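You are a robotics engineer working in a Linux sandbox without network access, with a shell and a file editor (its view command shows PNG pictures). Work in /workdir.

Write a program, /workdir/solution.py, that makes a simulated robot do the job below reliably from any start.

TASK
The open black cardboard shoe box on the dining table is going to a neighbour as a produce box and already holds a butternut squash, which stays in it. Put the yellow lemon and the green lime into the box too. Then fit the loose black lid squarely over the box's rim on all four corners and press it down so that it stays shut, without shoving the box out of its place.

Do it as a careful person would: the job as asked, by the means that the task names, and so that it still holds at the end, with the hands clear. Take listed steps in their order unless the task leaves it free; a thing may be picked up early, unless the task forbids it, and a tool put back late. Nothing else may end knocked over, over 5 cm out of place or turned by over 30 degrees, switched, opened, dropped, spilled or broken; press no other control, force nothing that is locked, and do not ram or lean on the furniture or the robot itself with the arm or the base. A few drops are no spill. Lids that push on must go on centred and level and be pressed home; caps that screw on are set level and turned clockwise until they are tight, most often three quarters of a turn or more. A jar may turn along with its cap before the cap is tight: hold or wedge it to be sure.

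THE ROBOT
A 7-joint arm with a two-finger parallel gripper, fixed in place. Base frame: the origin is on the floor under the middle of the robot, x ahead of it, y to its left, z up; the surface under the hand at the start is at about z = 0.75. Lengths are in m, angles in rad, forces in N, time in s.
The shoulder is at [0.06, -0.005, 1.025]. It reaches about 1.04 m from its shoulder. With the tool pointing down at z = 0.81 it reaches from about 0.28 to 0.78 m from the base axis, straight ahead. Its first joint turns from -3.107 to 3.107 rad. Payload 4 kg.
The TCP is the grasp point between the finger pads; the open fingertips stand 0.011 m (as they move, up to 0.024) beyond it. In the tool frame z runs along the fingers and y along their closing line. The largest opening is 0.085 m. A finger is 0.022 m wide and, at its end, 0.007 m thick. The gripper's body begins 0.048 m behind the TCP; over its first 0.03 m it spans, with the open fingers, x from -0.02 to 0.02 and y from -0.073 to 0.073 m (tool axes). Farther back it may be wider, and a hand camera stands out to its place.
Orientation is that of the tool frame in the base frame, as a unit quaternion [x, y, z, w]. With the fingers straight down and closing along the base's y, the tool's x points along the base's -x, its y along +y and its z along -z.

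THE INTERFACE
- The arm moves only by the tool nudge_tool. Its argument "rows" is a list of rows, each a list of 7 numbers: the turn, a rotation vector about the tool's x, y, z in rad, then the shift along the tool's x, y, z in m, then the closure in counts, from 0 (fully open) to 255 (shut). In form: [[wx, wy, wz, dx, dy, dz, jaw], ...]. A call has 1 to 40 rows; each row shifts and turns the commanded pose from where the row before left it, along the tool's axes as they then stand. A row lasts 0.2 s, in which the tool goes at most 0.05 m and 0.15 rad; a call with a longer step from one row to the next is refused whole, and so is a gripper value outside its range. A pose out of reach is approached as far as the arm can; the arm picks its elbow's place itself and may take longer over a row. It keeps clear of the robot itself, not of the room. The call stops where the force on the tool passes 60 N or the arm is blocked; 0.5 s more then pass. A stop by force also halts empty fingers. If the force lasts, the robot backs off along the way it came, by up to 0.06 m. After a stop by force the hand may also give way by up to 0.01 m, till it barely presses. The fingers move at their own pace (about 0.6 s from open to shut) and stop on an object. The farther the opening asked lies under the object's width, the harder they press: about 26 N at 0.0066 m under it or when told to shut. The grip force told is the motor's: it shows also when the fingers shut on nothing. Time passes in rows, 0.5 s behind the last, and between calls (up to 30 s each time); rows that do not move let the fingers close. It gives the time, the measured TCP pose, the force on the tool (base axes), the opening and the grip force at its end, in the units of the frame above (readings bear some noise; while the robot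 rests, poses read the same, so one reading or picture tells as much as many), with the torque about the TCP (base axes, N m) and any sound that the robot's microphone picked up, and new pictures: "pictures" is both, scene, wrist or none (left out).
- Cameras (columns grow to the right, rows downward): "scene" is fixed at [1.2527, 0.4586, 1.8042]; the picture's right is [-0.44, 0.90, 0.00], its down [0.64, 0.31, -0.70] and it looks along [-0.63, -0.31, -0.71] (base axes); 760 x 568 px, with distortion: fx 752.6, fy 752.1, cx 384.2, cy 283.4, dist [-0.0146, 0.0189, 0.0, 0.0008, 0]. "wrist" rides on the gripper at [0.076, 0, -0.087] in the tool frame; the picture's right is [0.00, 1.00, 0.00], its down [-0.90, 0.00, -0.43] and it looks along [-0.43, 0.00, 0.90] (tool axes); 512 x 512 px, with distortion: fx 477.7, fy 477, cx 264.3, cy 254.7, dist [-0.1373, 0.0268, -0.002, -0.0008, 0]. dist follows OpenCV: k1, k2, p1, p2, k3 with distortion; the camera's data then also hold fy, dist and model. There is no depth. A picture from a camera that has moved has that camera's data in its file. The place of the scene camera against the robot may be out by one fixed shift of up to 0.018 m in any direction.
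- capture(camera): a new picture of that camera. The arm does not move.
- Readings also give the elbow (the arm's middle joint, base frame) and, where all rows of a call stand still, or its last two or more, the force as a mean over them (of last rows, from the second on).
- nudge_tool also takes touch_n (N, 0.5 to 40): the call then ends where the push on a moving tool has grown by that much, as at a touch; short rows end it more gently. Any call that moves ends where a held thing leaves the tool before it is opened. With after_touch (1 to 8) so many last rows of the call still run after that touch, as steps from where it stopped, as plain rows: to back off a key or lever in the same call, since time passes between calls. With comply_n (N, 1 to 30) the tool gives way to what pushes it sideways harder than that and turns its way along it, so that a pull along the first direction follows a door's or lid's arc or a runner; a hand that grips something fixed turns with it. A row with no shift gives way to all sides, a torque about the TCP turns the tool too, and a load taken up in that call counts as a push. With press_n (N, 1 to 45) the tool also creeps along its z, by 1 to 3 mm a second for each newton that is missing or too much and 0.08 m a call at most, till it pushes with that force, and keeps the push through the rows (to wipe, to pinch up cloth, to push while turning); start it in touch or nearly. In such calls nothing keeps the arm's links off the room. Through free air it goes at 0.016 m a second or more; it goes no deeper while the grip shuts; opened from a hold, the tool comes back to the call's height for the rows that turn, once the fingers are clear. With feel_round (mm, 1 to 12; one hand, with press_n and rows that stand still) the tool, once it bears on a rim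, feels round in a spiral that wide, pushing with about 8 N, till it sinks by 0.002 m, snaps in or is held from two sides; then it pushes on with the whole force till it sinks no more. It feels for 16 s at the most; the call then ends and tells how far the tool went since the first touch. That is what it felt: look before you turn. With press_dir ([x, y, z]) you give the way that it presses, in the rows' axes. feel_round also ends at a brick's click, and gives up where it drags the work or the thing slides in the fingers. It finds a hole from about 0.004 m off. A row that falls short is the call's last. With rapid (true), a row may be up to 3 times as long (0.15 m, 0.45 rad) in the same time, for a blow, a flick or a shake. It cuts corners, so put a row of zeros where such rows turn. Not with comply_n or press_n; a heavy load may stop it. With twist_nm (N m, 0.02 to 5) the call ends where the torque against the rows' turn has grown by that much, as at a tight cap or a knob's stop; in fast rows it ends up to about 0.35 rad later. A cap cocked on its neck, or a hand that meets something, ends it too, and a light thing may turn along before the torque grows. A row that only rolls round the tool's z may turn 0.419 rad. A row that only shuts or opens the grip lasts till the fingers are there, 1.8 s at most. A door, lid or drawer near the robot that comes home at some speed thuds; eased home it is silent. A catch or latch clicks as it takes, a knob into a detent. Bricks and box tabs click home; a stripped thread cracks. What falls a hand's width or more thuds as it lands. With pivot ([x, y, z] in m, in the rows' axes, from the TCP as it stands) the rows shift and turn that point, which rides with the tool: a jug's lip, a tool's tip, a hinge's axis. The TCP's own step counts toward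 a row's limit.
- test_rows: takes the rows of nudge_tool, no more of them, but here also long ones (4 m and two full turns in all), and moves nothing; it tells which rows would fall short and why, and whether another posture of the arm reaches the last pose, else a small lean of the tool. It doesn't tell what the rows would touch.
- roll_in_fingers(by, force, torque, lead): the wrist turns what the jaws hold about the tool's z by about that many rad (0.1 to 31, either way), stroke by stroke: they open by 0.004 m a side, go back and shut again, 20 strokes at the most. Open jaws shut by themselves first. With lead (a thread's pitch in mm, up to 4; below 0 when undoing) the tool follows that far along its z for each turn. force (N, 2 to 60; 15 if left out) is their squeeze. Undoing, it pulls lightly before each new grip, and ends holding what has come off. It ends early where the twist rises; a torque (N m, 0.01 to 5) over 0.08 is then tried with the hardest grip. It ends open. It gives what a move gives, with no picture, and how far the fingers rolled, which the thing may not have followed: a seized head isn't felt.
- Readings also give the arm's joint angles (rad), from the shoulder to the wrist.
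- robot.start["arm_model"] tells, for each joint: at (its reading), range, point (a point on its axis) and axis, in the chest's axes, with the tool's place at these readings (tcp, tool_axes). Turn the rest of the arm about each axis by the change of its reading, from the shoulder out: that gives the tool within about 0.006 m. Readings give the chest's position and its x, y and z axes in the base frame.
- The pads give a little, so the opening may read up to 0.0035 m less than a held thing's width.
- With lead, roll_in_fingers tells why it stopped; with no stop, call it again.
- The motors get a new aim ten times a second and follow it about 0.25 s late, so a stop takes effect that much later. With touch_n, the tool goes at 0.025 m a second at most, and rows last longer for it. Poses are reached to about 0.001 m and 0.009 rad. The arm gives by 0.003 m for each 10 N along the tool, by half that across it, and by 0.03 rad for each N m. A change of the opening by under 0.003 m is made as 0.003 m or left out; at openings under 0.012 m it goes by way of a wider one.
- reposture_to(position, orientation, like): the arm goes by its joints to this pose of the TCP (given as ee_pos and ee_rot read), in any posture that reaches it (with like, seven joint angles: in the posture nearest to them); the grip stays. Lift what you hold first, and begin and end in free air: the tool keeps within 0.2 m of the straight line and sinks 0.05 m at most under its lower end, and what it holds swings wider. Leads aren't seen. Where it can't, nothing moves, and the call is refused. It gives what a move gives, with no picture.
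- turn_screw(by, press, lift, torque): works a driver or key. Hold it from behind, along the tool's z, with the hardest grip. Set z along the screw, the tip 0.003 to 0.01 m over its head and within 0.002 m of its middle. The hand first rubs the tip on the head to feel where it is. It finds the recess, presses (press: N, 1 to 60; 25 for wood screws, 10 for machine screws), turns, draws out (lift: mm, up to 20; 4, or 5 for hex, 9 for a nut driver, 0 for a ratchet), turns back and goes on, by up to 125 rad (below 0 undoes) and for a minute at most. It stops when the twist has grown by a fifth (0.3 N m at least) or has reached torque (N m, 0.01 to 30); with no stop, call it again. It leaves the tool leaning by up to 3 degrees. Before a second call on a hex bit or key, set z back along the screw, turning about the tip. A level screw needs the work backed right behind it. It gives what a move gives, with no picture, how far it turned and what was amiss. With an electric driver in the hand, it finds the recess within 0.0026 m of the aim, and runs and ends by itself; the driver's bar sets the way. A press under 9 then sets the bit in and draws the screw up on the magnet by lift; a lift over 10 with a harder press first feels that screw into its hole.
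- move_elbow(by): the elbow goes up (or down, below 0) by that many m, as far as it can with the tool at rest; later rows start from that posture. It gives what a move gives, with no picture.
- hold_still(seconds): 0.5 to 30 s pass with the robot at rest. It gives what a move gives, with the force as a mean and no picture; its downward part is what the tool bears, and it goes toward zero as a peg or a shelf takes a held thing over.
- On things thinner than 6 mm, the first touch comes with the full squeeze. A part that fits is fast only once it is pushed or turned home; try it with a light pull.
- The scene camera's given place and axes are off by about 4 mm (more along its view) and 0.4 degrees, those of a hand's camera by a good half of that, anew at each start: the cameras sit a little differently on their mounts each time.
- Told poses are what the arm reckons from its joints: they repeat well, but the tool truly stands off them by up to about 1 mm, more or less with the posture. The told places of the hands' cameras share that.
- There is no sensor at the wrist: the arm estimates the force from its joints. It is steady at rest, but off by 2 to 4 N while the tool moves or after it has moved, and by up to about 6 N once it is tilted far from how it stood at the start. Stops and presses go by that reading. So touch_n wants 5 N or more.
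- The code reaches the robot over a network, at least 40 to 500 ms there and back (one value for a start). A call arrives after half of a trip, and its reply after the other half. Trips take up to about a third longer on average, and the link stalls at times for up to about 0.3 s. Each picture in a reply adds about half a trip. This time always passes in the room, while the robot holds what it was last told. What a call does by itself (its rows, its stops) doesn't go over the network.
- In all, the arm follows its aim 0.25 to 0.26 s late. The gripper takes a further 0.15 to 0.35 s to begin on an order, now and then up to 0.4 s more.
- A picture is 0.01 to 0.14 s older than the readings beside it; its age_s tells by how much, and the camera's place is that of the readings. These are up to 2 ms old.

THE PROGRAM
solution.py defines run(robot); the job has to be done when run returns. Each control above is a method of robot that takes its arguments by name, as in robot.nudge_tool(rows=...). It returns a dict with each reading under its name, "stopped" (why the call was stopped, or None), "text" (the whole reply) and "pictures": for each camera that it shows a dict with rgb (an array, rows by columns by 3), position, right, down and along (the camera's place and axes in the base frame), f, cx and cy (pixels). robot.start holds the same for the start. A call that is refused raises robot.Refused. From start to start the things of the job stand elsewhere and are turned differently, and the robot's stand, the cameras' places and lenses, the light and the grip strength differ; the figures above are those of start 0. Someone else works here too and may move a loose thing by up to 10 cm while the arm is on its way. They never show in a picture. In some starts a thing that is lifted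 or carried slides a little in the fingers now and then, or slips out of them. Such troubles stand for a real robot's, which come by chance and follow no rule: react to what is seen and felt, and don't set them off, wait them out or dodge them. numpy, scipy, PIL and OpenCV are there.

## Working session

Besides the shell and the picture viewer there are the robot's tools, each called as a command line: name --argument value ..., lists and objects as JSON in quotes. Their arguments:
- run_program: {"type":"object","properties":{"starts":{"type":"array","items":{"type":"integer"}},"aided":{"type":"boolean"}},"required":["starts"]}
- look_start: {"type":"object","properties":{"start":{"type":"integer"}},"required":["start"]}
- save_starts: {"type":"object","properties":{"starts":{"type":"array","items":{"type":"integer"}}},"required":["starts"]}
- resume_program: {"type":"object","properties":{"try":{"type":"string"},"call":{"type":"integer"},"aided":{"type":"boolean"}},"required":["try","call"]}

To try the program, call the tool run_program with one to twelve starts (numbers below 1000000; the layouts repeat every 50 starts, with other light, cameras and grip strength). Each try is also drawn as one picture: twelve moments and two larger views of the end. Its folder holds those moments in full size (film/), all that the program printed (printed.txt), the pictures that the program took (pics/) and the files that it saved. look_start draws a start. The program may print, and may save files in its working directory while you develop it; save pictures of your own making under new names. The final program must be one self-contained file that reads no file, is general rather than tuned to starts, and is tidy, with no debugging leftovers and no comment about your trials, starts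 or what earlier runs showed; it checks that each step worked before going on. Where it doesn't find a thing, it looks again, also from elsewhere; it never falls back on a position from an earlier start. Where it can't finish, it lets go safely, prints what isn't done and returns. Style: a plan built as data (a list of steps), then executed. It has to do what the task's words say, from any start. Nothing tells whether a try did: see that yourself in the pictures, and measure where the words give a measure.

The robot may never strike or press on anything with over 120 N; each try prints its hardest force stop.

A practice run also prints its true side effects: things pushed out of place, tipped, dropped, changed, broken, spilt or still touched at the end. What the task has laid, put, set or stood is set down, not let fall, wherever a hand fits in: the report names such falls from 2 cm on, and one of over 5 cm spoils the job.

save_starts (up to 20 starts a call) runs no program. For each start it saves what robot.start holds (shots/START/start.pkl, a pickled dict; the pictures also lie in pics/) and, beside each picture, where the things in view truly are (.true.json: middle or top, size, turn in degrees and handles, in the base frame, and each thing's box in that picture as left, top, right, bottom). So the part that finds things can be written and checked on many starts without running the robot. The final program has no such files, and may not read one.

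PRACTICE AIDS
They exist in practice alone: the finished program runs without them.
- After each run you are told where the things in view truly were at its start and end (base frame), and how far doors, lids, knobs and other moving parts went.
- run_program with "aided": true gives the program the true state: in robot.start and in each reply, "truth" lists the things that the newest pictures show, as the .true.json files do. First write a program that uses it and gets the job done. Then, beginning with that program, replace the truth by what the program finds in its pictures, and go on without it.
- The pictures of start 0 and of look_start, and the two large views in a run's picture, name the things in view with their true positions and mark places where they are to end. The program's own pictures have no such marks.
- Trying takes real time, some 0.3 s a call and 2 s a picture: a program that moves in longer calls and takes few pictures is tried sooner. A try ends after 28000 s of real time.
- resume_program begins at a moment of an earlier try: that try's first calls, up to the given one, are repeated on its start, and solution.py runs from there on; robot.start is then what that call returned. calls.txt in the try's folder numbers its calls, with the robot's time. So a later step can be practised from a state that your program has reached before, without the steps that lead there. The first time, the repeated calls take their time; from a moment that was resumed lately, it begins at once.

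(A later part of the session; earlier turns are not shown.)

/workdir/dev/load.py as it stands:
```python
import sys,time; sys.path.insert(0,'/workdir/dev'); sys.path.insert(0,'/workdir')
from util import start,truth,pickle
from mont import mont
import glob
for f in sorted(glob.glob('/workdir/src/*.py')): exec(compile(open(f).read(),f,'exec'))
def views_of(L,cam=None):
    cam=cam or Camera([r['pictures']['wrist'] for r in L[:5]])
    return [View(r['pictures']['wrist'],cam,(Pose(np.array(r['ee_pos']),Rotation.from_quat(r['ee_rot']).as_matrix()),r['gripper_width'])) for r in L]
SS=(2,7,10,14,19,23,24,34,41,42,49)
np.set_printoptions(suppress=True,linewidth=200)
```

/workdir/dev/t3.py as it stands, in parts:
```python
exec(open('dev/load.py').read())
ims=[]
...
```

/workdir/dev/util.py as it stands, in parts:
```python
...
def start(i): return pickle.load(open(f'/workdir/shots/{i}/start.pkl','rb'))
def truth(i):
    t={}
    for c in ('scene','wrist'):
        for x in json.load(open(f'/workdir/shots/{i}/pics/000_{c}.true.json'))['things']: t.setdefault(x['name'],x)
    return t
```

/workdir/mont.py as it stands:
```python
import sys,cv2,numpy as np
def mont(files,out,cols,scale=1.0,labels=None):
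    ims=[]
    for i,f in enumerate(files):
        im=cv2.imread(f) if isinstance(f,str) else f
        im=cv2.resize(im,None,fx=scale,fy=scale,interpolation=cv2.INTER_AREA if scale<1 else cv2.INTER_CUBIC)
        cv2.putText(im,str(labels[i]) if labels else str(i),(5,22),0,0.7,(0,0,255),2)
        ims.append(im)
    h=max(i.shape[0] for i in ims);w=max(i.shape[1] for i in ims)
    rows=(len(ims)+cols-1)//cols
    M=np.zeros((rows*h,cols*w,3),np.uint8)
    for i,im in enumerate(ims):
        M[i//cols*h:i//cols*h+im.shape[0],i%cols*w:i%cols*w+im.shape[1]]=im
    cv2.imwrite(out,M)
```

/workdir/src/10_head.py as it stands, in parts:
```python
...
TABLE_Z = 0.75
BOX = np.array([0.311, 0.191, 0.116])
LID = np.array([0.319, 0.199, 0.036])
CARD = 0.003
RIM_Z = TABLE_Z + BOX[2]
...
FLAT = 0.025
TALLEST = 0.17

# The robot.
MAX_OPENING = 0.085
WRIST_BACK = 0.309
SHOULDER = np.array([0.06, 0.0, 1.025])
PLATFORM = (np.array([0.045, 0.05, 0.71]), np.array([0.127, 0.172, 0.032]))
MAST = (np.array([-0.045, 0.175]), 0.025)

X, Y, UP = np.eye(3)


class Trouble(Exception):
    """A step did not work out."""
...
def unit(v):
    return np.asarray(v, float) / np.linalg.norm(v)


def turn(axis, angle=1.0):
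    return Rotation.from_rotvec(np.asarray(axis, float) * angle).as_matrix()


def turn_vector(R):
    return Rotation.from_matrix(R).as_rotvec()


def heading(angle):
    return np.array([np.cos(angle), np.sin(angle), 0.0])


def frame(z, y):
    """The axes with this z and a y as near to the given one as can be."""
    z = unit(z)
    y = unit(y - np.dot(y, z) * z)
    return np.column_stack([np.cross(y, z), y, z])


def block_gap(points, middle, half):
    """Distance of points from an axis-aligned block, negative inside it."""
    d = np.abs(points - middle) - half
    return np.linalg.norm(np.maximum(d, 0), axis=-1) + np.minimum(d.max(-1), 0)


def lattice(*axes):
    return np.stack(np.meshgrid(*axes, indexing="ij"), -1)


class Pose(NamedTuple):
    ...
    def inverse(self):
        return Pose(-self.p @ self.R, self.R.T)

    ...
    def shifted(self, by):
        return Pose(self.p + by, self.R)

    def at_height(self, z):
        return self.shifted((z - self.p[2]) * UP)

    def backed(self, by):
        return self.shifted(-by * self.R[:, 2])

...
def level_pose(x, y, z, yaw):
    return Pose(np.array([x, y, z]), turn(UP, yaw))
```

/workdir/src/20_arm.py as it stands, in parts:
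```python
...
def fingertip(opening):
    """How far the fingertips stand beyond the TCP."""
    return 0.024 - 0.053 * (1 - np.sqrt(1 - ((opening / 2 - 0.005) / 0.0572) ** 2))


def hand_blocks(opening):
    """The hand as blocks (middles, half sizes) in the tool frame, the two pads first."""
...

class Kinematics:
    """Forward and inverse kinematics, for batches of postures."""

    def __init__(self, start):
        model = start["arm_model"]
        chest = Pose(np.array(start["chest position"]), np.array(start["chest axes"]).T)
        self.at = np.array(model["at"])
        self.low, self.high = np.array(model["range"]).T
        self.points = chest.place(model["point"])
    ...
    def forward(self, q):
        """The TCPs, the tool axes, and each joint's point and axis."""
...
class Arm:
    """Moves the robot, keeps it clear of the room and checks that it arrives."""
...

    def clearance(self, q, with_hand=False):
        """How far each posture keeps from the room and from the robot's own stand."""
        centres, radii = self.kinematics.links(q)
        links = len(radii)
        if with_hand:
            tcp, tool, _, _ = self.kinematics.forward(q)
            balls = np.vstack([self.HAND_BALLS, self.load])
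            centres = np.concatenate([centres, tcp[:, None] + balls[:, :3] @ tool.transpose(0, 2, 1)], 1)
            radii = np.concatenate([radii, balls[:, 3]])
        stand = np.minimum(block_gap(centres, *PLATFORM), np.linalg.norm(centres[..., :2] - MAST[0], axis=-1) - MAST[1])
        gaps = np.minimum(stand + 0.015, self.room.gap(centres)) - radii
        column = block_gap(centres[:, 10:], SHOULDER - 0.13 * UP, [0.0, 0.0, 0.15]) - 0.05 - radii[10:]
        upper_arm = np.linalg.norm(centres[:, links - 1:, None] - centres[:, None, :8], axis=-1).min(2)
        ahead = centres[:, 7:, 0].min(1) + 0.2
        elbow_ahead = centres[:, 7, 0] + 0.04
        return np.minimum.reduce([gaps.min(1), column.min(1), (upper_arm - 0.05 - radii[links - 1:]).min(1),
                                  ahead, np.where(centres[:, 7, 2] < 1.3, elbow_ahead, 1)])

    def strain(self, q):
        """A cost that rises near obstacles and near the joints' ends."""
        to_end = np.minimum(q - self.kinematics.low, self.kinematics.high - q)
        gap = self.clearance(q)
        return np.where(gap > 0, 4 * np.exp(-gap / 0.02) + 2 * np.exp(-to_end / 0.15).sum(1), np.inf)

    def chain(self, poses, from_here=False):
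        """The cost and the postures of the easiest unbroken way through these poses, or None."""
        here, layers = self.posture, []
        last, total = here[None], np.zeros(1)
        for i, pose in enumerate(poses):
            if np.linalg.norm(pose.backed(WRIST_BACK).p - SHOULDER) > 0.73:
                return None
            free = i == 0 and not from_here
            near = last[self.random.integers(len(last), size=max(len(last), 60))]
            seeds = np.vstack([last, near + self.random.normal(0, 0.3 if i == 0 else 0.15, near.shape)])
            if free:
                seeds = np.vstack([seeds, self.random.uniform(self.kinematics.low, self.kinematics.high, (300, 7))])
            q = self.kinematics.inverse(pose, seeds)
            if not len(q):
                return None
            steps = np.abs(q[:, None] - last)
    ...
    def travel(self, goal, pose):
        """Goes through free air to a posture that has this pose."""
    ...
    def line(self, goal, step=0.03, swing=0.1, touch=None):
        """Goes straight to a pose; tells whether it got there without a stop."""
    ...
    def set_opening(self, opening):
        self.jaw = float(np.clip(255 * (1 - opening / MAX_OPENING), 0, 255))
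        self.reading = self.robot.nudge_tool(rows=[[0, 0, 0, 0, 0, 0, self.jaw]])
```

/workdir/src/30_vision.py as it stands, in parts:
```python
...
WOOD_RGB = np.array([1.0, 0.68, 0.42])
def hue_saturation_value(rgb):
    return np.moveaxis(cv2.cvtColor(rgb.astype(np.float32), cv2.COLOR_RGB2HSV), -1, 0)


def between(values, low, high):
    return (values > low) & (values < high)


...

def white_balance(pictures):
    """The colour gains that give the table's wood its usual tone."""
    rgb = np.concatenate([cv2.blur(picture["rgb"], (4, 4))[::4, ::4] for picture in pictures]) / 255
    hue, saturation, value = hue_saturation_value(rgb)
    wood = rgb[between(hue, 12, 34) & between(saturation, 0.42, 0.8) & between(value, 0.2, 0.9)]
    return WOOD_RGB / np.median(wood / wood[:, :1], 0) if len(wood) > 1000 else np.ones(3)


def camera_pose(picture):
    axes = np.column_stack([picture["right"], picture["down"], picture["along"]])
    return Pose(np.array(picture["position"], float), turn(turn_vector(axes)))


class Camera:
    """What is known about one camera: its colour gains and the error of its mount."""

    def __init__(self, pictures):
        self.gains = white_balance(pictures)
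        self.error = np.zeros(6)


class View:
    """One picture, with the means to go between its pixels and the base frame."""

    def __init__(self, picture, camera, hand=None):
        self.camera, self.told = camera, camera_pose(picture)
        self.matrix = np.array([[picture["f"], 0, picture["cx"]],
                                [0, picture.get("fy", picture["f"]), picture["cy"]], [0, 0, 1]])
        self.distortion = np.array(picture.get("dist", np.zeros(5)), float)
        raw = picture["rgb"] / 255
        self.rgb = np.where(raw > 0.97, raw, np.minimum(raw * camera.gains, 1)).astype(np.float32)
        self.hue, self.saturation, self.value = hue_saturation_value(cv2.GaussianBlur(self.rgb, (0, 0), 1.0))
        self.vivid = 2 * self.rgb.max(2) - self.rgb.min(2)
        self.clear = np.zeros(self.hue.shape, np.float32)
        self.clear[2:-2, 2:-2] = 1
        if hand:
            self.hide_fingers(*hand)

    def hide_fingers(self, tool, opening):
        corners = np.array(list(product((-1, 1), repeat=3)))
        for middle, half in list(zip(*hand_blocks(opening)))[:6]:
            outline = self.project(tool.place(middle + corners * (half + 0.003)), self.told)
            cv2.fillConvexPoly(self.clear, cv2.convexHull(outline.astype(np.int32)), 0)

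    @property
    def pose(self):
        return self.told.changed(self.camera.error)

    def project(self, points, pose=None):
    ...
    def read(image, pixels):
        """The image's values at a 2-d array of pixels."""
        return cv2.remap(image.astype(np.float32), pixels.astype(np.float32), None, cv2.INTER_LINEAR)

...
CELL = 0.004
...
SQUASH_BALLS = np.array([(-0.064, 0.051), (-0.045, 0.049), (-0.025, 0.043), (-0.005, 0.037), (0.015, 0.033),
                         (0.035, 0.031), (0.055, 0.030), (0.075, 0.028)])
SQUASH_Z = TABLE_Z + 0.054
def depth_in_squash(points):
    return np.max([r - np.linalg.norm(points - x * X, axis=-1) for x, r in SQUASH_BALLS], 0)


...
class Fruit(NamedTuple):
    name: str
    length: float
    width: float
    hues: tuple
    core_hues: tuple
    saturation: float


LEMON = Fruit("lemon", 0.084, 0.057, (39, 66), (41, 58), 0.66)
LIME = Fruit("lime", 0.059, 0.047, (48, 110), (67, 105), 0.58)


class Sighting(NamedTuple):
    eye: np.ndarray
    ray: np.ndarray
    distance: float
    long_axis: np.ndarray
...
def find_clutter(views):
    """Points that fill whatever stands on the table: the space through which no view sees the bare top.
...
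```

View /workdir/v/a.png

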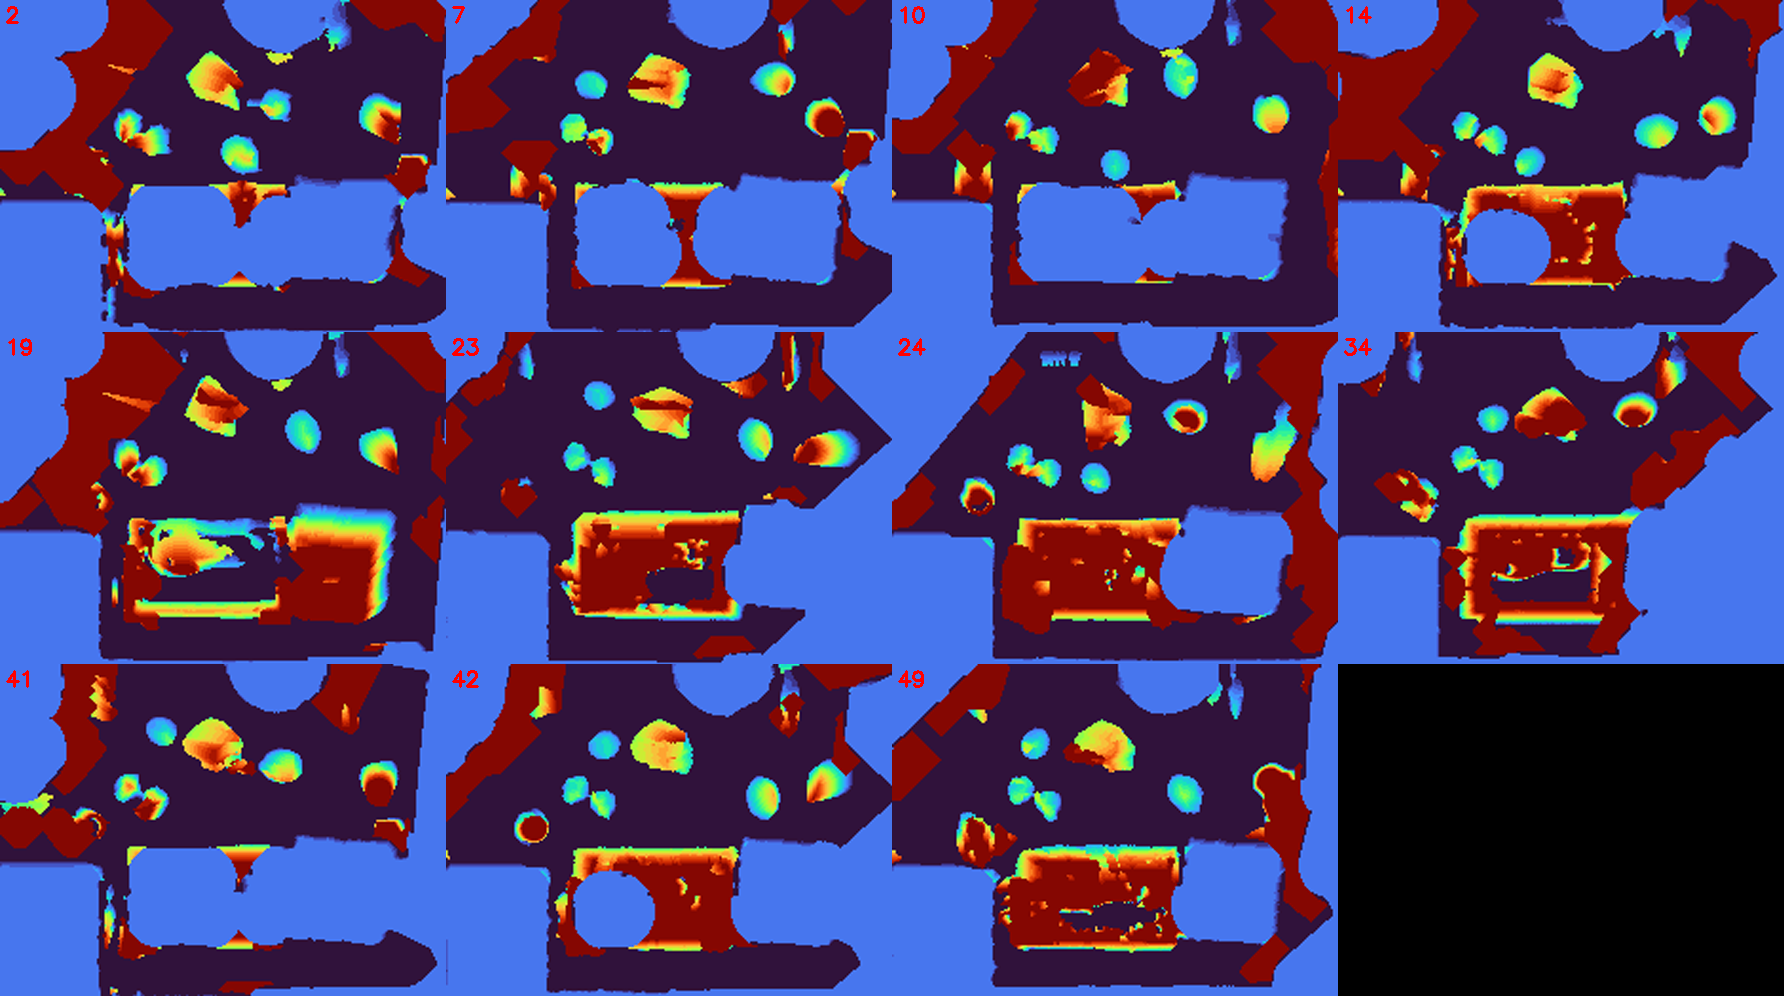

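```bash
cd /workdir; python - <<'E'
s=open('src/30_vision.py').read()
old=s[s.index('def white_balance'):s.index('    def hide_fingers')]
new='''def camera_pose(picture):
    axes = np.column_stack([picture["right"], picture["down"], picture["along"]])
    return Pose(np.array(picture["position"], float), turn(turn_vector(axes)))


class Camera:
    """What is known about a camera: its colour gains and the error of its mount."""

    def __init__(self):
        self.gains = np.ones(3)
        self.error = np.zeros(6)

    def balance(self, views):
        """Sets the gains so that the table's wood has its usual tone in these views."""
        rgb = np.concatenate([cv2.blur(view.raw, (4, 4))[::4, ::4] for view in views])
        hue, saturation, value = hue_saturation_value(rgb)
        wood = rgb[between(hue, 12, 34) & between(saturation, 0.42, 0.8) & between(value, 0.2, 0.9)]
        if len(wood) > 1000:
            self.gains = WOOD_RGB / np.median(wood / wood[:, :1], 0)
        for view in views:
            view.develop()


class View:
    """One picture, with the means to go between its pixels and the base frame."""

    def __init__(self, picture, camera, hand=None):
        self.camera, self.told = camera, camera_pose(picture)
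        self.matrix = np.array([[picture["f"], 0, picture["cx"]],
                                [0, picture.get("fy", picture["f"]), picture["cy"]], [0, 0, 1]])
        self.distortion = np.array(picture.get("dist", np.zeros(5)), float)
        self.raw = (picture["rgb"] / 255).astype(np.float32)
        self.develop()
        self.clear = np.zeros(self.hue.shape, np.float32)
        self.clear[2:-2, 2:-2] = 1
        if hand:
            self.hide_fingers(*hand)

    def develop(self):
        rgb = np.where(self.raw > 0.97, self.raw, np.minimum(self.raw * self.camera.gains, 1)).astype(np.float32)
        self.hue, self.saturation, self.value = hue_saturation_value(cv2.GaussianBlur(rgb, (0, 0), 1.0))
        self.vivid = 2 * rgb.max(2) - rgb.min(2)

'''
s=s.replace(old,new)
open('src/30_vision.py','w').write(s)

s=open('src/20_arm.py').read()
old=s[s.index('    def clearance'):s.index('    def strain')]
new='''    def clearance(self, q, travelling=False):
        """How far each posture keeps from the room and from the robot itself.

        When travelling, all that moves has to stay above whatever may stand on the table.
        """
        links, link_radii = self.kinematics.links(q)
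        tcp, tool, _, _ = self.kinematics.forward(q)
        balls = np.vstack([self.HAND_BALLS, self.load])
        centres = np.concatenate([links, tcp[:, None] + balls[:, :3] @ tool.transpose(0, 2, 1)], 1)
        radii = np.concatenate([link_radii, balls[:, 3]])
        room = self.room.headroom(centres) - radii if travelling else self.room.gap(links) - link_radii
        mast = np.linalg.norm(centres[..., :2] - MAST[0], axis=-1) - MAST[1]
        stand = np.minimum(block_gap(centres, *PLATFORM), mast) + 0.015 - radii
        column = block_gap(centres[:, 10:], SHOULDER - 0.13 * UP, [0.0, 0.0, 0.15]) - 0.05 - radii[10:]
        upper_arm = np.linalg.norm(centres[:, 17:, None] - centres[:, None, :8], axis=-1).min(2) - 0.05 - radii[17:]
        ahead = centres[:, 7:, 0] + 0.2
        elbow = centres[:, 7:8]
        elbow_ahead = np.where(elbow[..., 2] < 1.3, elbow[..., 0] + 0.04, 1)
        return np.hstack([room, stand, column, upper_arm, ahead, elbow_ahead]).min(1)

'''
s=s.replace(old,new)
s=s.replace('''            if np.linalg.norm(pose.backed(WRIST_BACK).p - SHOULDER) > 0.73:
                return None
''','')
s=s.replace('''        here, layers = self.posture, []
''','''        if max(stretch(pose.p, pose.R) for pose in poses) > REACH:
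            return None
        here, layers = self.posture, []
''')
s=s.replace('''class Kinematics:''','''def stretch(tcp, tool):
    """How far from the shoulder the wrist is with the tool at these places and axes."""
    return np.linalg.norm(tcp - WRIST_BACK * tool[..., 2] - SHOULDER, axis=-1)


class Kinematics:''')
s+='''
    def rise(self, z=CLEAR_Z):
        """Goes straight up to this height, drawing in towards the shoulder if it is out of reach."""
        self.aim = self.pose
        if self.aim.p[2] < z - 0.005:
            goal = self.aim.at_height(z)
            inwards = unit((SHOULDER - goal.backed(WRIST_BACK).p) * [1, 1, 0])
            while stretch(*goal) > REACH - 0.01:
                goal = goal.shifted(0.01 * inwards)
            self.line(goal)

    def shut(self):
        self.set_opening(0.0)

    def holds(self, width, slack):
        return self.jaw > 250 and abs(self.opening - width) < slack
'''
open('src/20_arm.py','w').write(s)
s=open('src/10_head.py').read()
s=s.replace("TALLEST = 0.17\n","TALLEST = 0.17\nCLEAR_Z = TABLE_Z + TALLEST + 0.06\n").replace("WRIST_BACK = 0.309\n","WRIST_BACK = 0.309\nREACH = 0.728\n")
s=s.replace("X, Y, UP = np.eye(3)\n","X, Y, UP = np.eye(3)\nTOOL_DOWN = np.diag([-1.0, 1.0, -1.0])\n")
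open('src/10_head.py','w').write(s)
s=open('dev/load.py').read()
s=s.replace('''    cam=cam or Camera([r['pictures']['wrist'] for r in L[:5]])
    return [View''','''    cam=cam or Camera()
    V=[View''').replace("for r in L]\n","for r in L]\n    cam.balance(V[:5]); [v.develop() for v in V]\n    return V\n")
open('dev/load.py','w').write(s)
E
cat > src/40_room.py <<'E'


# ---------------------------------------------------------------------------------------------
# The room as it has been seen, and the looking itself
# ---------------------------------------------------------------------------------------------

def ball_points(count):
    """Points spread evenly over the unit sphere."""
    z = 1 - (2 * np.arange(count) + 1) / count
    angle = np.arange(count) * np.pi * (3 - np.sqrt(5))
    return np.column_stack([np.sqrt(1 - z * z) * np.cos(angle), np.sqrt(1 - z * z) * np.sin(angle), z])


def block_points(size, open_top):
    """Points on the sides, and the top if it has one, of a block whose frame is in the middle of its top."""
    x, y = (np.linspace(-s / 2, s / 2, int(s / 0.006)) for s in size[:2])
    z = np.arange(0, -size[2], -0.015)
    faces = [lattice(x, y[[0, -1]], z), lattice(x[[0, -1]], y, z)] + [lattice(x[::2], y[::2], [0.0])] * (not open_top)
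    return np.vstack([face.reshape(-1, 3) for face in faces])


def over_block(points, pose, size, margin):
    return block_gap(pose.local(points)[..., :2], 0, size[:2] / 2) < margin


class Room:
    """Where the table and the things of the job were last seen."""

    def __init__(self):
        self.edge = level_pose(0.18, 0.0, TABLE_Z, 0.0)
        self.box = self.lid = self.squash = None
        self.fruit = {}

    def blocks(self):
        return [(pose, size) for pose, size in ((self.box, BOX), (self.lid, LID)) if pose is not None]

    def table_gap(self, points, height=0.0):
        return block_gap(self.edge.local(points), [1.0, 0.0, height - 1.0], [1.0, 2.0, 1.0])

    def headroom(self, points):
        return self.table_gap(points, TALLEST)

    def gap(self, points):
        gaps = [block_gap(pose.local(points), -size[2] / 2 * UP, size / 2) for pose, size in self.blocks()]
        return np.min(gaps + [self.table_gap(points, FLAT)], 0)

    def surfaces(self, without):
        """Points on the box, the lid, the squash and the other fruit."""
        parts = [pose.place(block_points(size, size is BOX)) for pose, size in self.blocks()]
        parts += [pose.place(ball_points(200) * fruit.radii) for fruit, pose in self.fruit.items() if fruit != without]
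        if self.squash is not None:
            skin = np.vstack([x * X + r * ball_points(500) for x, r in SQUASH_BALLS])
            parts.append(self.squash.place(skin[(depth_in_squash(skin) < 0.001) & (skin[:, 2] > -0.02)]))
        return np.vstack(parts)

    def clutter(self, views):
        """Points that fill whatever else stands on the table."""
        points = find_clutter(views)
        other = self.edge.local(points)[:, 0] > 0
        for pose, size in self.blocks():
            other &= ~over_block(points, pose, size, 0.015)
        for fruit, pose in self.fruit.items():
            other &= np.linalg.norm(pose.local(points)[:, :2] / (fruit.radii[:2] + 0.014), axis=1) > 1
        return points[other]

    def in_box(self, fruit):
        place = self.fruit[fruit].p
        return over_block(place, self.box, BOX, -0.01) and place[2] + fruit.width / 2 < RIM_Z


class Eyes:
    """Takes pictures with the wrist camera."""

    # Where the camera is and what it looks at, to see the table within reach, and then farther round.
    SWEEP = [((0.38, 0.36, 1.33), (0.42, 0.38)), ((0.42, -0.05, 1.33), (0.50, -0.03)),
             ((0.70, -0.25, 1.25), (0.78, -0.08)), ((0.70, 0.30, 1.25), (0.78, 0.12))]
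    WIDER_SWEEP = [((0.62, 0.05, 1.40), (0.80, 0.05)), ((0.55, 0.48, 1.35), (0.68, 0.48)),
                   ((0.30, 0.15, 1.40), (0.38, 0.15)), ((0.35, -0.35, 1.38), (0.42, -0.35)),
                   ((0.62, -0.32, 1.33), (0.78, -0.35))]

    def __init__(self, robot, arm):
        self.robot, self.arm = robot, arm
        self.camera, self.views = Camera(), []
        picture = robot.start["pictures"]["wrist"]
        self.mount = arm.pose.inverse() @ camera_pose(picture)
        self.keep(picture)

    def keep(self, picture):
        self.views.append(View(picture, self.camera, (self.arm.pose, self.arm.opening)))
        return self.views[-1]

    def snap(self):
        return self.keep(self.robot.capture(camera="wrist")["pictures"]["wrist"])

    def look(self, eye, at, rolls=np.radians(np.arange(0, 360, 45))):
        """A view of a point from this place, or from the nearest one in reach; rolls are the picture's ways down."""
        eye = np.array(eye, float)
        for _ in range(8):
            poses = [Pose(eye, frame(at - eye, heading(roll))) @ self.mount.inverse() for roll in rolls]
            ways = [(self.arm.chain([pose]), pose) for pose in poses if pose.p[2] > CLEAR_Z - 0.02]
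            ways = [(way, pose) for way, pose in ways if way]
            if ways:
                (_, postures), pose = min(ways, key=lambda option: option[0][0])
                self.arm.travel(postures[0], pose)
                return self.snap()
            eye += 0.04 * unit([0.42, 0.0, 1.25] - eye)
        raise Trouble("the camera cannot get there")

    def look_down(self, at, height, **more):
        return self.look(at + height * UP, at, **more)

    def sweep(self, stations):
        return [self.look(eye, np.array([*at, TABLE_Z])) for eye, at in stations]
E
cat > src/50_fruit.py <<'E'


# ---------------------------------------------------------------------------------------------
# Choosing how to take a fruit and where to set it down
# ---------------------------------------------------------------------------------------------

class HandField:
    """The distance from the space that the hand, and a fruit in it, sweep on their way in along the tool's z."""

    STEP = 0.0025
    LOW, HIGH = np.array([-0.09, -0.11, -0.22]), np.array([0.13, 0.11, 0.08])

    def __init__(self, opening, fruit=None, in_hand=None):
        grid = lattice(*(np.arange(a, b, self.STEP, dtype=np.float32) for a, b in zip(self.LOW, self.HIGH)))
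        gaps = [block_gap(grid, middle, half) for middle, half in zip(*hand_blocks(opening))]
        if fruit:
            local = in_hand.local(grid)
            gaps.append(np.linalg.norm(local, axis=-1) * (1 - 1 / np.linalg.norm(local / fruit.radii + 1e-9, axis=-1)))
        self.gaps = np.minimum.accumulate(np.min(gaps, 0)[..., ::-1], axis=2)[..., ::-1].astype(np.float32)

    def __call__(self, tcps, tools, points):
        """The distances of the points, for each of a batch of poses."""
        local = (points[None] - tcps[:, None]).astype(np.float32) @ tools.astype(np.float32)
        cells = np.clip((local - self.LOW) / self.STEP + 0.5, 0, np.array(self.gaps.shape) - 1).astype(np.int32)
        return self.gaps[cells[..., 0], cells[..., 1], cells[..., 2]]


def search(cost, low, high, random):
    """Distinct parameter sets between the bounds and their costs, the cheapest first."""
    low, high = np.array(low), np.array(high)
    samples = random.uniform(low, high, (3000, len(low)))
    costs = np.concatenate([cost(part) for part in np.split(samples, 6)])

    def leaders(count):
        order = np.argsort(costs)
        cells = np.round(5 * (samples[order] - low) / (high - low))
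        return order[np.sort(np.unique(cells, axis=0, return_index=True)[1])[:count]]

    for spread, count in ((0.1, 100), (0.07, 60), (0.05, 40), (0.03, 25), (0.02, 20), (0.01, 20)):
        fresh = np.resize(samples[leaders(count)], (600, len(low)))
        fresh = np.clip(fresh + spread * (high - low) * random.normal(size=fresh.shape), low, high)
        samples, costs = np.vstack([samples, fresh]), np.concatenate([costs, cost(fresh)])
    best = leaders(40)
    return samples[best], costs[best]


def leaning(lean_x, lean_y, yaw):
    """Batches of tool axes that point down, turned by yaw and then leaned."""
    return turn(np.column_stack([lean_x, lean_y, 0 * yaw])) @ turn(np.outer(yaw, UP)) @ TOOL_DOWN


def hover(pose):
    """The pose drawn back along the tool's z into free air."""
    return pose.backed((CLEAR_Z - pose.p[2]) / -pose.R[2, 2])


def reach_cost(tcps, tools):
    above = tcps + tools[..., 2] * (CLEAR_Z - tcps[:, 2:]) / tools[:, 2:, 2]
    return (np.maximum(np.maximum(stretch(tcps, tools), stretch(above, tools)) - REACH + 0.025, 0) / 0.01) ** 2


def tightness(gaps, scale):
    """A cost that rises steeply as a gap closes, and on in a straight line beyond."""
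    return np.where(gaps > 0, np.exp(-np.abs(gaps) / scale), 1 - gaps / scale)


def lowest_fingertip(tcps, tools, opening):
    corners = lattice([-0.011, 0.011], [-opening / 2 - 0.008, opening / 2 + 0.008], [fingertip(opening)])
    return tcps[:, 2] + (tools[:, 2] @ corners.reshape(-1, 3).T).min(1)


def nearby(points, place, most, random):
    points = points[np.linalg.norm((points - place)[:, :2], axis=1) < 0.19]
    return np.vstack([random.permutation(points)[:most], place + UP])


def first_in_reach(arm, poses, costs, limit):
    """Of the cheapest few poses that the arm can go in to, the easiest: the pose, and the posture above it."""
    options = []
    for pose, cost in zip(poses, costs):
        if cost > limit or len(options) >= 4:
            break
        way = arm.chain([hover(pose), pose.backed(0.1), pose])
        if way:
            options.append((cost + 0.5 * way[0], pose, way[1][0]))
    if not options:
        raise Trouble("the hand finds no room within reach")
    return min(options, key=lambda option: option[0])[1:]


def plan_grasp(arm, fruit, clutter):
    """A grip across the fruit that keeps the hand off everything else."""
    lying = arm.room.fruit[fruit]
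    field = HandField(fruit.opening)
    solid = nearby(arm.room.surfaces(fruit), lying.p, 1500, arm.random)
    clutter = nearby(clutter[::5], lying.p, 1500, arm.random)

    def poses(x):
        tools = leaning(*x.T[:3])
        return lying.p - x[:, 3:] * tools[..., 2], tools

    def cost(x):
        tcps, tools = poses(x)
        lowest = np.minimum(lowest_fingertip(tcps, tools, fruit.opening), lowest_fingertip(tcps, tools, fruit.width))
        askew = np.abs(tools[..., 1] @ lying.R[:, 0]) * (fruit.length - fruit.width)
        crowding = np.exp(-np.maximum(field(tcps, tools, clutter), 0) / 0.004).sum(1)
        return (25 * tightness(field(tcps, tools, solid).min(1), 0.004) + 2 * np.log1p(crowding)
                + 12 * tightness(lowest - lying.p[2] + fruit.width / 2, 0.002) + reach_cost(tcps, tools)
                + (askew / 0.007) ** 2 + (tools[:, 2, 1] / 0.3) ** 2 + (np.hypot(*x.T[:2]) / 0.5) ** 2
                + (x[:, 3] / 0.008) ** 2)

    x, costs = search(cost, [-0.8, -0.8, -np.pi, 0.0], [0.8, 0.8, np.pi, 0.014], arm.random)
    return first_in_reach(arm, map(Pose, *poses(x)), costs, 30)


def plan_set_down(arm, fruit, in_hand, avoid):
    """A pose that lays the held fruit on the box's floor, with room to open the fingers."""
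    box = arm.room.box
    field = HandField(arm.opening + RELEASE, fruit, in_hand)
    solid = arm.room.surfaces(fruit)
    solid = solid[over_block(solid, box, BOX, 0.005)]
    solid = np.vstack([solid, (box.local(solid) * (1 - 2 * CARD / BOX) @ box.R.T + box.p)[:len(block_points(BOX, True))]])

    def poses(x):
        tools = leaning(*x.T[:3])
        sag = np.linalg.norm((tools @ in_hand.R)[:, 2] * fruit.radii, axis=1)
        middles = box.place(np.column_stack([x[:, 3:], CARD - BOX[2] + sag]))
        return middles - tools @ in_hand.p, tools

    def cost(x):
        tcps, tools = poses(x)
        shunned = sum(8 * np.exp(-np.linalg.norm(tcps - place, axis=1) / 0.02) for place in avoid)
        return (20 * tightness(field(tcps, tools, solid).min(1), 0.005) + reach_cost(tcps, tools) + shunned
                + 4 * tightness(lowest_fingertip(tcps, tools, arm.opening) - TABLE_Z - CARD, 0.003)
                + (np.hypot(*x.T[:2]) / 0.3) ** 2)

    bounds = np.array([0.35, 0.35, np.pi, *(BOX[:2] - fruit.width) / 2])
    x, costs = search(cost, -bounds, bounds, arm.random)
    return first_in_reach(arm, map(Pose, *poses(x)), costs, 30)
E
python - <<'E'
s=open('/workdir/src/30_vision.py').read()
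s=s.replace('''    saturation: float

''','''    saturation: float

    @property
    def radii(self):
        return np.array([self.length, self.width, self.width]) / 2

    @property
    def opening(self):
        return min(self.length + 0.019, MAX_OPENING)

''')
open('/workdir/src/30_vision.py','w').write(s)
s=open('/workdir/src/50_fruit.py').read()
s=s.replace('''    solid = np.vstack([solid, (box.local(solid) * (1 - 2 * CARD / BOX) @ box.R.T + box.p)[:len(block_points(BOX, True))]])
''','')
s=s.replace('class HandField:','RELEASE = 0.012\n\n\nclass HandField:')
open('/workdir/src/50_fruit.py','w').write(s)
s=open('/workdir/src/40_room.py').read()
s=s.replace('''        parts = [pose.place(block_points(size, size is BOX)) for pose, size in self.blocks()]
''','''        parts = [pose.place(block_points(size - [CARD, CARD, 0], size is BOX)) for pose, size in self.blocks()]
''')
open('/workdir/src/40_room.py','w').write(s)
E
cat > dev/t4.py <<'E'
exec(open('dev/load.py').read())
class R0: pass
def setup(s):
    r=R0(); r.start=start(s); room=Room(); arm=Arm(r,room); t=truth(s); B=np.array(t['shoe box']['centre'])
    room.box=level_pose(B[0],B[1],RIM_Z,np.pi/2); room.lid=level_pose(B[0]-.1,B[1]+.33,TABLE_Z+LID[2],0); room.edge=level_pose(B[0]-.198,0,TABLE_Z,0)
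    room.squash=level_pose(B[0]+.035,B[1]+.004,SQUASH_Z,-np.pi/2)
    for F in (LEMON,LIME):
        if F.name in t: room.fruit[F]=level_pose(*t[F.name]['centre'],np.radians(t[F.name]['yaw']))
    return arm,room,B
def cyl(x,y,r,h):
    g=lattice(np.arange(-r,r,CELL),np.arange(-r,r,CELL),np.arange(.008,h,.008)).reshape(-1,3); return g[np.hypot(g[:,0],g[:,1])<r]+[x,y,.75]
def one(s):
    arm,room,B=setup(s); out=[]
    if s in SS: C=room.clutter(views_of(pickle.load(open(f'data/{s}.pkl','rb'))))
    else: C=np.vstack([cyl(*c) for c in ((.15,.26,.04,.16),(.2,.11,.03,.08),(.23,.17,.03,.08),(.32,-.02,.052,.12),(.27,-.06,.02,.1),(.25,-.36,.04,.1),(.48,-.1,.09,.025))])+[B[0],B[1],0]
    for F in list(room.fruit):
        t0=time.time()
        try:
            g,q=plan_grasp(arm,F,C); ly=room.fruit[F]; f=HandField(F.opening); gap=lambda f,g,P:round(1000*float(f(g.p[None],g.R[None],P).min()))
            o=f"{F.name} lean {np.degrees(np.arccos(-g.R[2,2])):.0f} ytilt {np.degrees(np.arcsin(g.R[2,1])):.0f} askew {np.degrees(np.arcsin(g.R[:,1]@ly.R[:,0])):.0f} back {np.linalg.norm(g.p-ly.p)*1000:.0f} solid {gap(f,g,room.surfaces(F))} clut {gap(f,g,C)} low {1000*(min(lowest_fingertip(g.p[None],g.R[None],w)[0] for w in (F.width,F.opening))-.75):.0f} str {stretch(*g):.3f}"
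            arm.reading={**arm.reading,'gripper_width':F.width,'joint angles':q}; ih=g.inverse()@ly
            d,q=plan_set_down(arm,F,ih,[]); f=HandField(F.width+RELEASE,F,ih)
            o+=f" > {np.round((d.p-B)[:2]*1000)} lean {np.degrees(np.arccos(-d.R[2,2])):.0f} gap {gap(f,d,room.surfaces(F))}"
            p=d@ih; room.fruit[F]=level_pose(*p.p[:2],.753+F.width/2,p.yaw)
        except Trouble as e: o=f'{F.name} FAIL {e}'
        out.append(o+' %.0fs'%(time.time()-t0))
    return f'{s} '+' | '.join(out)
if __name__=='__main__':
    from multiprocessing import Pool
    import os; print(os.cpu_count())
    for o in Pool(os.cpu_count()).imap(one,[int(a) for a in sys.argv[1:]]): print(o,flush=True)
E
OMP_NUM_THREADS=1 python dev/t4.py 2 7 10 14 19 23 24 34 41 42 49 37 9 17
```

```text
2
2 lemon lean 11 ytilt -9 askew -7 back 5 solid 15 clut -2 low 7 str 0.660 > [-46. -77.] lean 11 gap 10 6s | lime lean 14 ytilt -0 askew 10 back 6 solid 40 clut 9 low 6 str 0.701 > [-53.  30.] lean 2 gap 12 6s
7 lemon lean 16 ytilt 10 askew -5 back 7 solid 34 clut 24 low 7 str 0.705 > [-45. -72.] lean 7 gap 10 6s | lime lean 21 ytilt 1 askew 61 back 9 solid 34 clut 4 low 7 str 0.705 > [-54.  39.] lean 0 gap 15 6s
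10 lemon lean 14 ytilt 0 askew 0 back 2 solid 35 clut 23 low 8 str 0.702 > [-45. -60.] lean 1 gap 9 6s | lime lean 4 ytilt -0 askew -2 back 9 solid 13 clut 34 low 10 str 0.572 > [-55.  42.] lean 0 gap 11 7s
14 lemon lean 5 ytilt 0 askew 2 back 2 solid 30 clut 30 low 9 str 0.660 > [-44. -55.] lean 1 gap 8 6s | lime lean 16 ytilt -8 askew -2 back 11 solid 14 clut 6 low 6 str 0.638 > [-52.  34.] lean 4 gap 11 6s
19 lemon lean 25 ytilt 0 askew -1 back 3 solid 36 clut 34 low 9 str 0.702 > [-44. -60.] lean 1 gap 10 6s | lime lean 5 ytilt -0 askew 6 back 11 solid 13 clut 31 low 11 str 0.668 > [-54.  49.] lean 0 gap 11 6s
23 lemon lean 8 ytilt 2 askew 1 back 4 solid 40 clut 12 low 10 str 0.646 > [-44. -67.] lean 1 gap 8 6s | lime lean 12 ytilt 6 askew -13 back 10 solid 34 clut 11 low 6 str 0.698 > [-54.  41.] lean 1 gap 11 6s
24 lemon lean 30 ytilt -30 askew -2 back 14 solid 34 clut 30 low 5 str 0.709 > [-45. -43.] lean 2 gap 9 6s | lime lean 10 ytilt 3 askew -6 back 8 solid 20 clut 10 low 7 str 0.683 > [-55.  55.] lean 0 gap 11 7s
34 lemon lean 16 ytilt -7 askew -3 back 4 solid 35 clut 11 low 6 str 0.704 > [-43. -69.] lean 1 gap 9 6s | lime lean 18 ytilt -0 askew -19 back 6 solid 40 clut 16 low 5 str 0.674 > [-53.  29.] lean 1 gap 14 6s
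41 lemon lean 15 ytilt -14 askew -1 back 7 solid 34 clut 14 low 6 str 0.703 > [-45. -75.] lean 1 gap 8 6s | lime lean 29 ytilt 14 askew 16 back 14 solid 34 clut -13 low 5 str 0.709 > [-51.  16.] lean 3 gap 14 6s
42 lemon lean 8 ytilt 0 askew -1 back 2 solid 62 clut 21 low 9 str 0.682 > [-44. -72.] lean 0 gap 8 6s | lime lean 29 ytilt -3 askew -48 back 9 solid 34 clut 0 low 5 str 0.707 > [-50.  21.] lean 4 gap 15 6s
49 lemon lean 5 ytilt 1 askew 1 back 1 solid 36 clut 30 low 9 str 0.639 > [-45. -31.] lean 2 gap 8 6s | lime lean 18 ytilt -0 askew -12 back 6 solid 34 clut 7 low 6 str 0.698 > [-54.  62.] lean 3 gap 10 6s
37 lemon lean 33 ytilt -0 askew -3 back 4 solid 52 clut 24 low 9 str 0.703 > [-45. -33.] lean 3 gap 12 6s | lime lean 6 ytilt 3 askew 76 back 10 solid 12 clut 27 low 10 str 0.672 > [-55.  71.] lean 0 gap 16 7s
9 lemon lean 29 ytilt -0 askew -1 back 3 solid 38 clut 34 low 8 str 0.704 > [-44. -77.] lean 1 gap 11 6s | lime lean 13 ytilt 1 askew -29 back 6 solid 22 clut 20 low 6 str 0.693 > [-52.  20.] lean 1 gap 13 7s
17 lemon lean 28 ytilt -7 askew -8 back 6 solid 34 clut 17 low 7 str 0.706 > [-44. -48.] lean 1 gap 11 6s | lime lean 6 ytilt -2 askew -28 back 9 solid 12 clut 37 low 9 str 0.615 > [-55.  61.] lean 1 gap 12 6s
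```

```bash
cd /workdir; cat > src/60_lid.py <<'E'


# ---------------------------------------------------------------------------------------------
# Choosing how to take the lid and how to bring it onto the box
# ---------------------------------------------------------------------------------------------

HALF_TURN = Pose(np.zeros(3), turn(UP, np.pi))
CARRY_Z = CLEAR_Z + LID[2]
LID_BALLS = lattice([-0.125, -0.04, 0.04, 0.125], [-0.065, 0.065], [-LID[2] / 2]).reshape(-1, 3)

# The lid goes on by one far corner: that corner is hung outside the box's, drawn in, and the rest is let down.
# Each row: how far the corner is beyond the box's end, beyond its side and under its rim; the pitch; the roll.
SEATING = [(0.009, 0.009, -0.030, 6, 6),
           (0.009, 0.009, 0.015, 6, 6),
           (0.001, -0.003, 0.015, 6, 6),
           (0.001, -0.003, 0.015, 6, 0),
           (0.000, 0.001, 0.018, 6.5, 0),
           (0.000, 0.001, 0.031, 8, 0)]


def lid_grip(side, aside, slant):
    """The tool's pose in the lid's frame, pinching its -x end from above and below with the camera to one side."""
    return Pose(np.array([-LID[0] / 2 - 0.004, side * aside, -LID[2] / 2]), frame(heading(slant), side * UP))


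def seating_poses(box, low_side):
    """The poses that the lid goes through to get onto the box, with its +x end leading."""
    corner = np.array([LID[0] / 2 - CARD, low_side * (LID[1] / 2 - CARD), -LID[2]])
    poses = []
    for beyond, beside, under, pitch, roll in SEATING:
        R = turn(Y, np.radians(pitch)) @ turn(X, -low_side * np.radians(roll))
        place = np.array([BOX[0] / 2 + beyond, low_side * (BOX[1] / 2 + beside), -under])
        poses.append(box @ Pose(place - R @ corner, R))
    return poses


def swing(start, end, count=9):
    """Poses that take the wrist round in front of the shoulder from one pose to the other."""
    wrists = [pose.backed(WRIST_BACK).p - SHOULDER for pose in (start, end)]
    polar = np.array([[np.hypot(x, y), np.arctan2(y, x), z] for x, y, z in wrists])
    spin, poses = turn_vector(end.R @ start.R.T), []
    for t in np.linspace(0, 1, count + 1)[1:]:
        radius, azimuth, z = polar[0] + t * (polar[1] - polar[0])
        radius += (0.38 - radius) * 0.7 * np.sin(np.pi * t)
        poses.append(Pose(SHOULDER + radius * heading(azimuth) + z * UP, turn(spin, t) @ start.R).backed(-WRIST_BACK))
    return poses


def carry_poses(start, box, grip, low_side):
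    """The tool's way from a pose in free air with the lid, over the box, down, and away without it."""
    seats = [pose @ grip for pose in seating_poses(box, low_side)]
    away = seats[-1].backed(0.05)
    return swing(start, box.at_height(CARRY_Z) @ grip), [seats[0], seats[2], seats[-1], away, away.at_height(CLEAR_Z)]
E
cat > dev/t5.py <<'E'
exec(open('dev/t4.py').read().split("def cyl")[0])
def one(s):
    arm,room,B=setup(s); out=[]; lid=room.lid; t0=time.time()
    for side in (1,-1):
        o=[]
        for slant in (-40,-30,-20,-10,0,10,20):
            grip=lid_grip(side,0.04,np.radians(slant)); assert grip.R[1,0]*side>0
            g=lid@grip; pre=g.backed(0.05); up=lid.at_height(CARRY_Z)@grip
            a,b=carry_poses(up,room.box,grip,side)
            w=arm.chain([pre.at_height(up.p[2]),pre.at_height(.88),pre,g,g.at_height(.88),up]+a+b)
            o.append('%4.1f'%w[0] if w else '   -')
        out.append(' '.join(o))
    return f'{s:2d} {B[0]:.2f} {B[1]:5.2f} '+' | '.join(out)+' %.0fs'%(time.time()-t0)
if __name__=='__main__':
    from multiprocessing import Pool
    d={}
    for s in range(50): d.setdefault(tuple(truth(s)['shoe box']['centre'][:2]),s)
    for o in Pool(2).imap(one,[d[k] for k in sorted(d)]): print(o,flush=True)
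E
OMP_NUM_THREADS=1 python dev/t5.py
```

```text
34 0.45 -0.09    -    -    -    -    -    -    - |    -    -    -    -    -    -    - 1s
23 0.45  0.01    -    -    -    -    -    -    - |    -    -    -    -    -    -    - 1s
49 0.45  0.11    -    -    -    - 28.5 26.2 28.0 |    -    -    -    -    - 33.0    - 2s
 1 0.50  0.06    -    - 22.5 20.3 20.1 23.6    - |    - 20.3 18.9 19.4 22.8    -    - 4s
10 0.50  0.11    -    -    - 20.7 18.9 19.3 23.6 |    -    - 20.4 19.1 19.7 24.9    - 4s
 7 0.50  0.16    -    -    - 20.8 17.3 16.3 17.0 |    -    -    - 19.5 18.5 19.5 27.6 4s
 0 0.55  0.06    -    - 15.3 14.2 15.5 22.1    - | 16.3 14.1 13.7 14.8 20.5    -    - 5s
 3 0.55  0.11    -    - 17.0 14.9 13.9 16.7    - | 19.6 15.8 14.1 14.3 15.5    -    - 5s
 2 0.55  0.16    -    - 18.9 14.7 12.5 12.5 15.8 |    -    - 16.2 14.2 13.9 17.6    - 5s
20 0.60  0.06 17.9 12.8 12.0 11.0 14.9    -    - | 11.6 11.7 11.2 13.0    -    -    - 5s
 9 0.60  0.11    - 17.4 12.1 11.2 11.0 15.4    - | 14.2 11.6 10.7 12.9 16.0    -    - 5s
15 0.60  0.16    -    - 13.4 10.7  9.7 11.0    - |    - 13.1 12.9 10.5 12.1    -    - 5s
```

```bash
cd /workdir; cat > dev/t6.py <<'E'
exec(open('dev/t4.py').read().split("def cyl")[0])
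SL=(-60,-50,-40,-30,-20,-10,0,10,20,30,40)
def one(a):
    s,side=a
    arm,room,B=setup(s); out=[]; lid=room.lid; f=lambda w:'%4.1f'%w[0] if w else '   -'
    for aside in (0.05,0,-0.05):
        o=[[],[],[]]
        for slant in SL:
            grip=lid_grip(side,aside,np.radians(slant))
            g=lid@grip; pre=g.backed(0.035); up=lid.at_height(CARRY_Z)@grip
            o[0].append(f(arm.chain([pre.at_height(up.p[2]),pre.at_height(.88),pre,g,g.at_height(.88),up])))
            for i,box in enumerate((room.box,room.box@HALF_TURN)):
                a,b=carry_poses(up,box,grip,side); o[1+i].append(f(arm.chain(a[-1:]+b)))
        out+=[f'{s} side {side} aside {aside:5.2f} {n} '+' '.join(x) for n,x in zip(('pick','-y  ','+y  '),o)]
    return '\n'.join(out)
if __name__=='__main__':
    from multiprocessing import Pool
    print(' '*26,' '.join('%4d'%x for x in SL))
    for o in Pool(2).imap(one,product((34,23),(1,-1))): print(o,flush=True)
E
OMP_NUM_THREADS=1 python dev/t6.py
```

```text
                            -60  -50  -40  -30  -20  -10    0   10   20   30   40
34 side 1 aside  0.05 pick    -    -    - 17.6 17.4 18.4 21.2 29.6    -    -    -
34 side 1 aside  0.05 -y    2.3  3.8  2.3  2.7  3.7  7.5    -    -    -    -    -
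34 side 1 aside  0.05 +y      -    -    -    -    -  3.4  1.6  1.3  1.3  1.5  1.8
34 side 1 aside  0.00 pick    - 15.6 14.2 14.5 15.7 20.6    -    -    -    -    -
34 side 1 aside  0.00 -y    2.2  1.9  2.0  2.4  3.7  8.7    -    -    -    -    -
34 side 1 aside  0.00 +y      -    -    -    -  6.5  2.5  1.6  1.4  1.5  1.7  2.4
34 side 1 aside -0.05 pick    -    -    -    -    -    -    -    -    -    -    -
34 side 1 aside -0.05 -y    2.3  1.8  1.8  2.3  4.0    -    -    -    -    -    -
34 side 1 aside -0.05 +y      -    -    -    -  4.4  2.3  1.7  1.7  1.8  2.1  3.0
34 side -1 aside  0.05 pick    -    -    -    -    -    -    -    -    -    -    -
34 side -1 aside  0.05 -y    1.8  1.3  1.2  1.4  2.3    -    -    -    -    -    -
34 side -1 aside  0.05 +y      -    -    -    -  4.9  2.4  1.5  1.2  1.2  1.6  2.4
34 side -1 aside  0.00 pick    - 14.3 13.7 14.6 16.8    -    -    -    -    -    -
34 side -1 aside  0.00 -y    1.7  1.4  1.3  1.5  2.2  6.3    -    -    -    -    -
34 side -1 aside  0.00 +y      -    -    -    -  7.6  3.0  1.6  1.1  1.0  1.2  1.9
34 side -1 aside -0.05 pick    -    -    - 17.0 16.9 18.7 23.8    -    -    -    -
34 side -1 aside -0.05 -y    1.7  1.5  1.6  1.9  2.6  5.5    -    -    -    -    -
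34 side -1 aside -0.05 +y      -    -    -    -    -  4.3  1.8  1.1  0.9  1.0  1.4
23 side 1 aside  0.05 pick    -    -    -    -    - 21.6 20.2 20.5 23.5    -    -
23 side 1 aside  0.05 -y    3.9  2.6  2.3  2.2  2.2  2.7  4.1  8.6    -    -    -
23 side 1 aside  0.05 +y      -    -    -    -    -    -  5.9  2.2  1.6  1.6  1.6
23 side 1 aside  0.00 pick    -    -    -    -    - 20.0 20.6 23.7    -    -    -
23 side 1 aside  0.00 -y    3.6  2.4  2.1  2.0  2.1  2.7  4.7    -    -    -    -
23 side 1 aside  0.00 +y      -    -    -    -    -    -  4.4  2.3  1.9  1.8  1.9
23 side 1 aside -0.05 pick    -    -    - 17.6 17.3 18.4 21.2 29.6    -    -    -
23 side 1 aside -0.05 -y    3.3  2.2  1.8  1.9  2.1  3.0  6.1    -    -    -    -
23 side 1 aside -0.05 +y      -    -    -    -    -    -  4.1  2.8  2.4  2.2  2.2
23 side -1 aside  0.05 pick    -    -    - 17.4 17.0 18.7 23.9    -    -    -    -
23 side -1 aside  0.05 -y    3.0  1.7  1.2  1.0  1.1  1.5  3.9    -    -    -    -
23 side -1 aside  0.05 +y      -    -    -    -    -    -  4.4  2.5  2.0  1.8  1.8
23 side -1 aside  0.00 pick    -    -    -    -    - 19.4 20.1 23.1    -    -    -
23 side -1 aside  0.00 -y    3.4  2.1  1.5  1.2  1.1  1.4  3.0    -    -    -    -
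23 side -1 aside  0.00 +y      -    -    -    -    -    -  5.3  2.4  1.6  1.4  1.4
23 side -1 aside -0.05 pick    -    -    -    -    - 21.1 19.7 19.9 23.0    -    -
23 side -1 aside -0.05 -y    3.9  2.3  1.9  1.6  1.3  1.5  2.6  6.6    -    -    -
23 side -1 aside -0.05 +y      -    -    -    -    -    -  7.4  2.6  1.5  1.2  1.2
```

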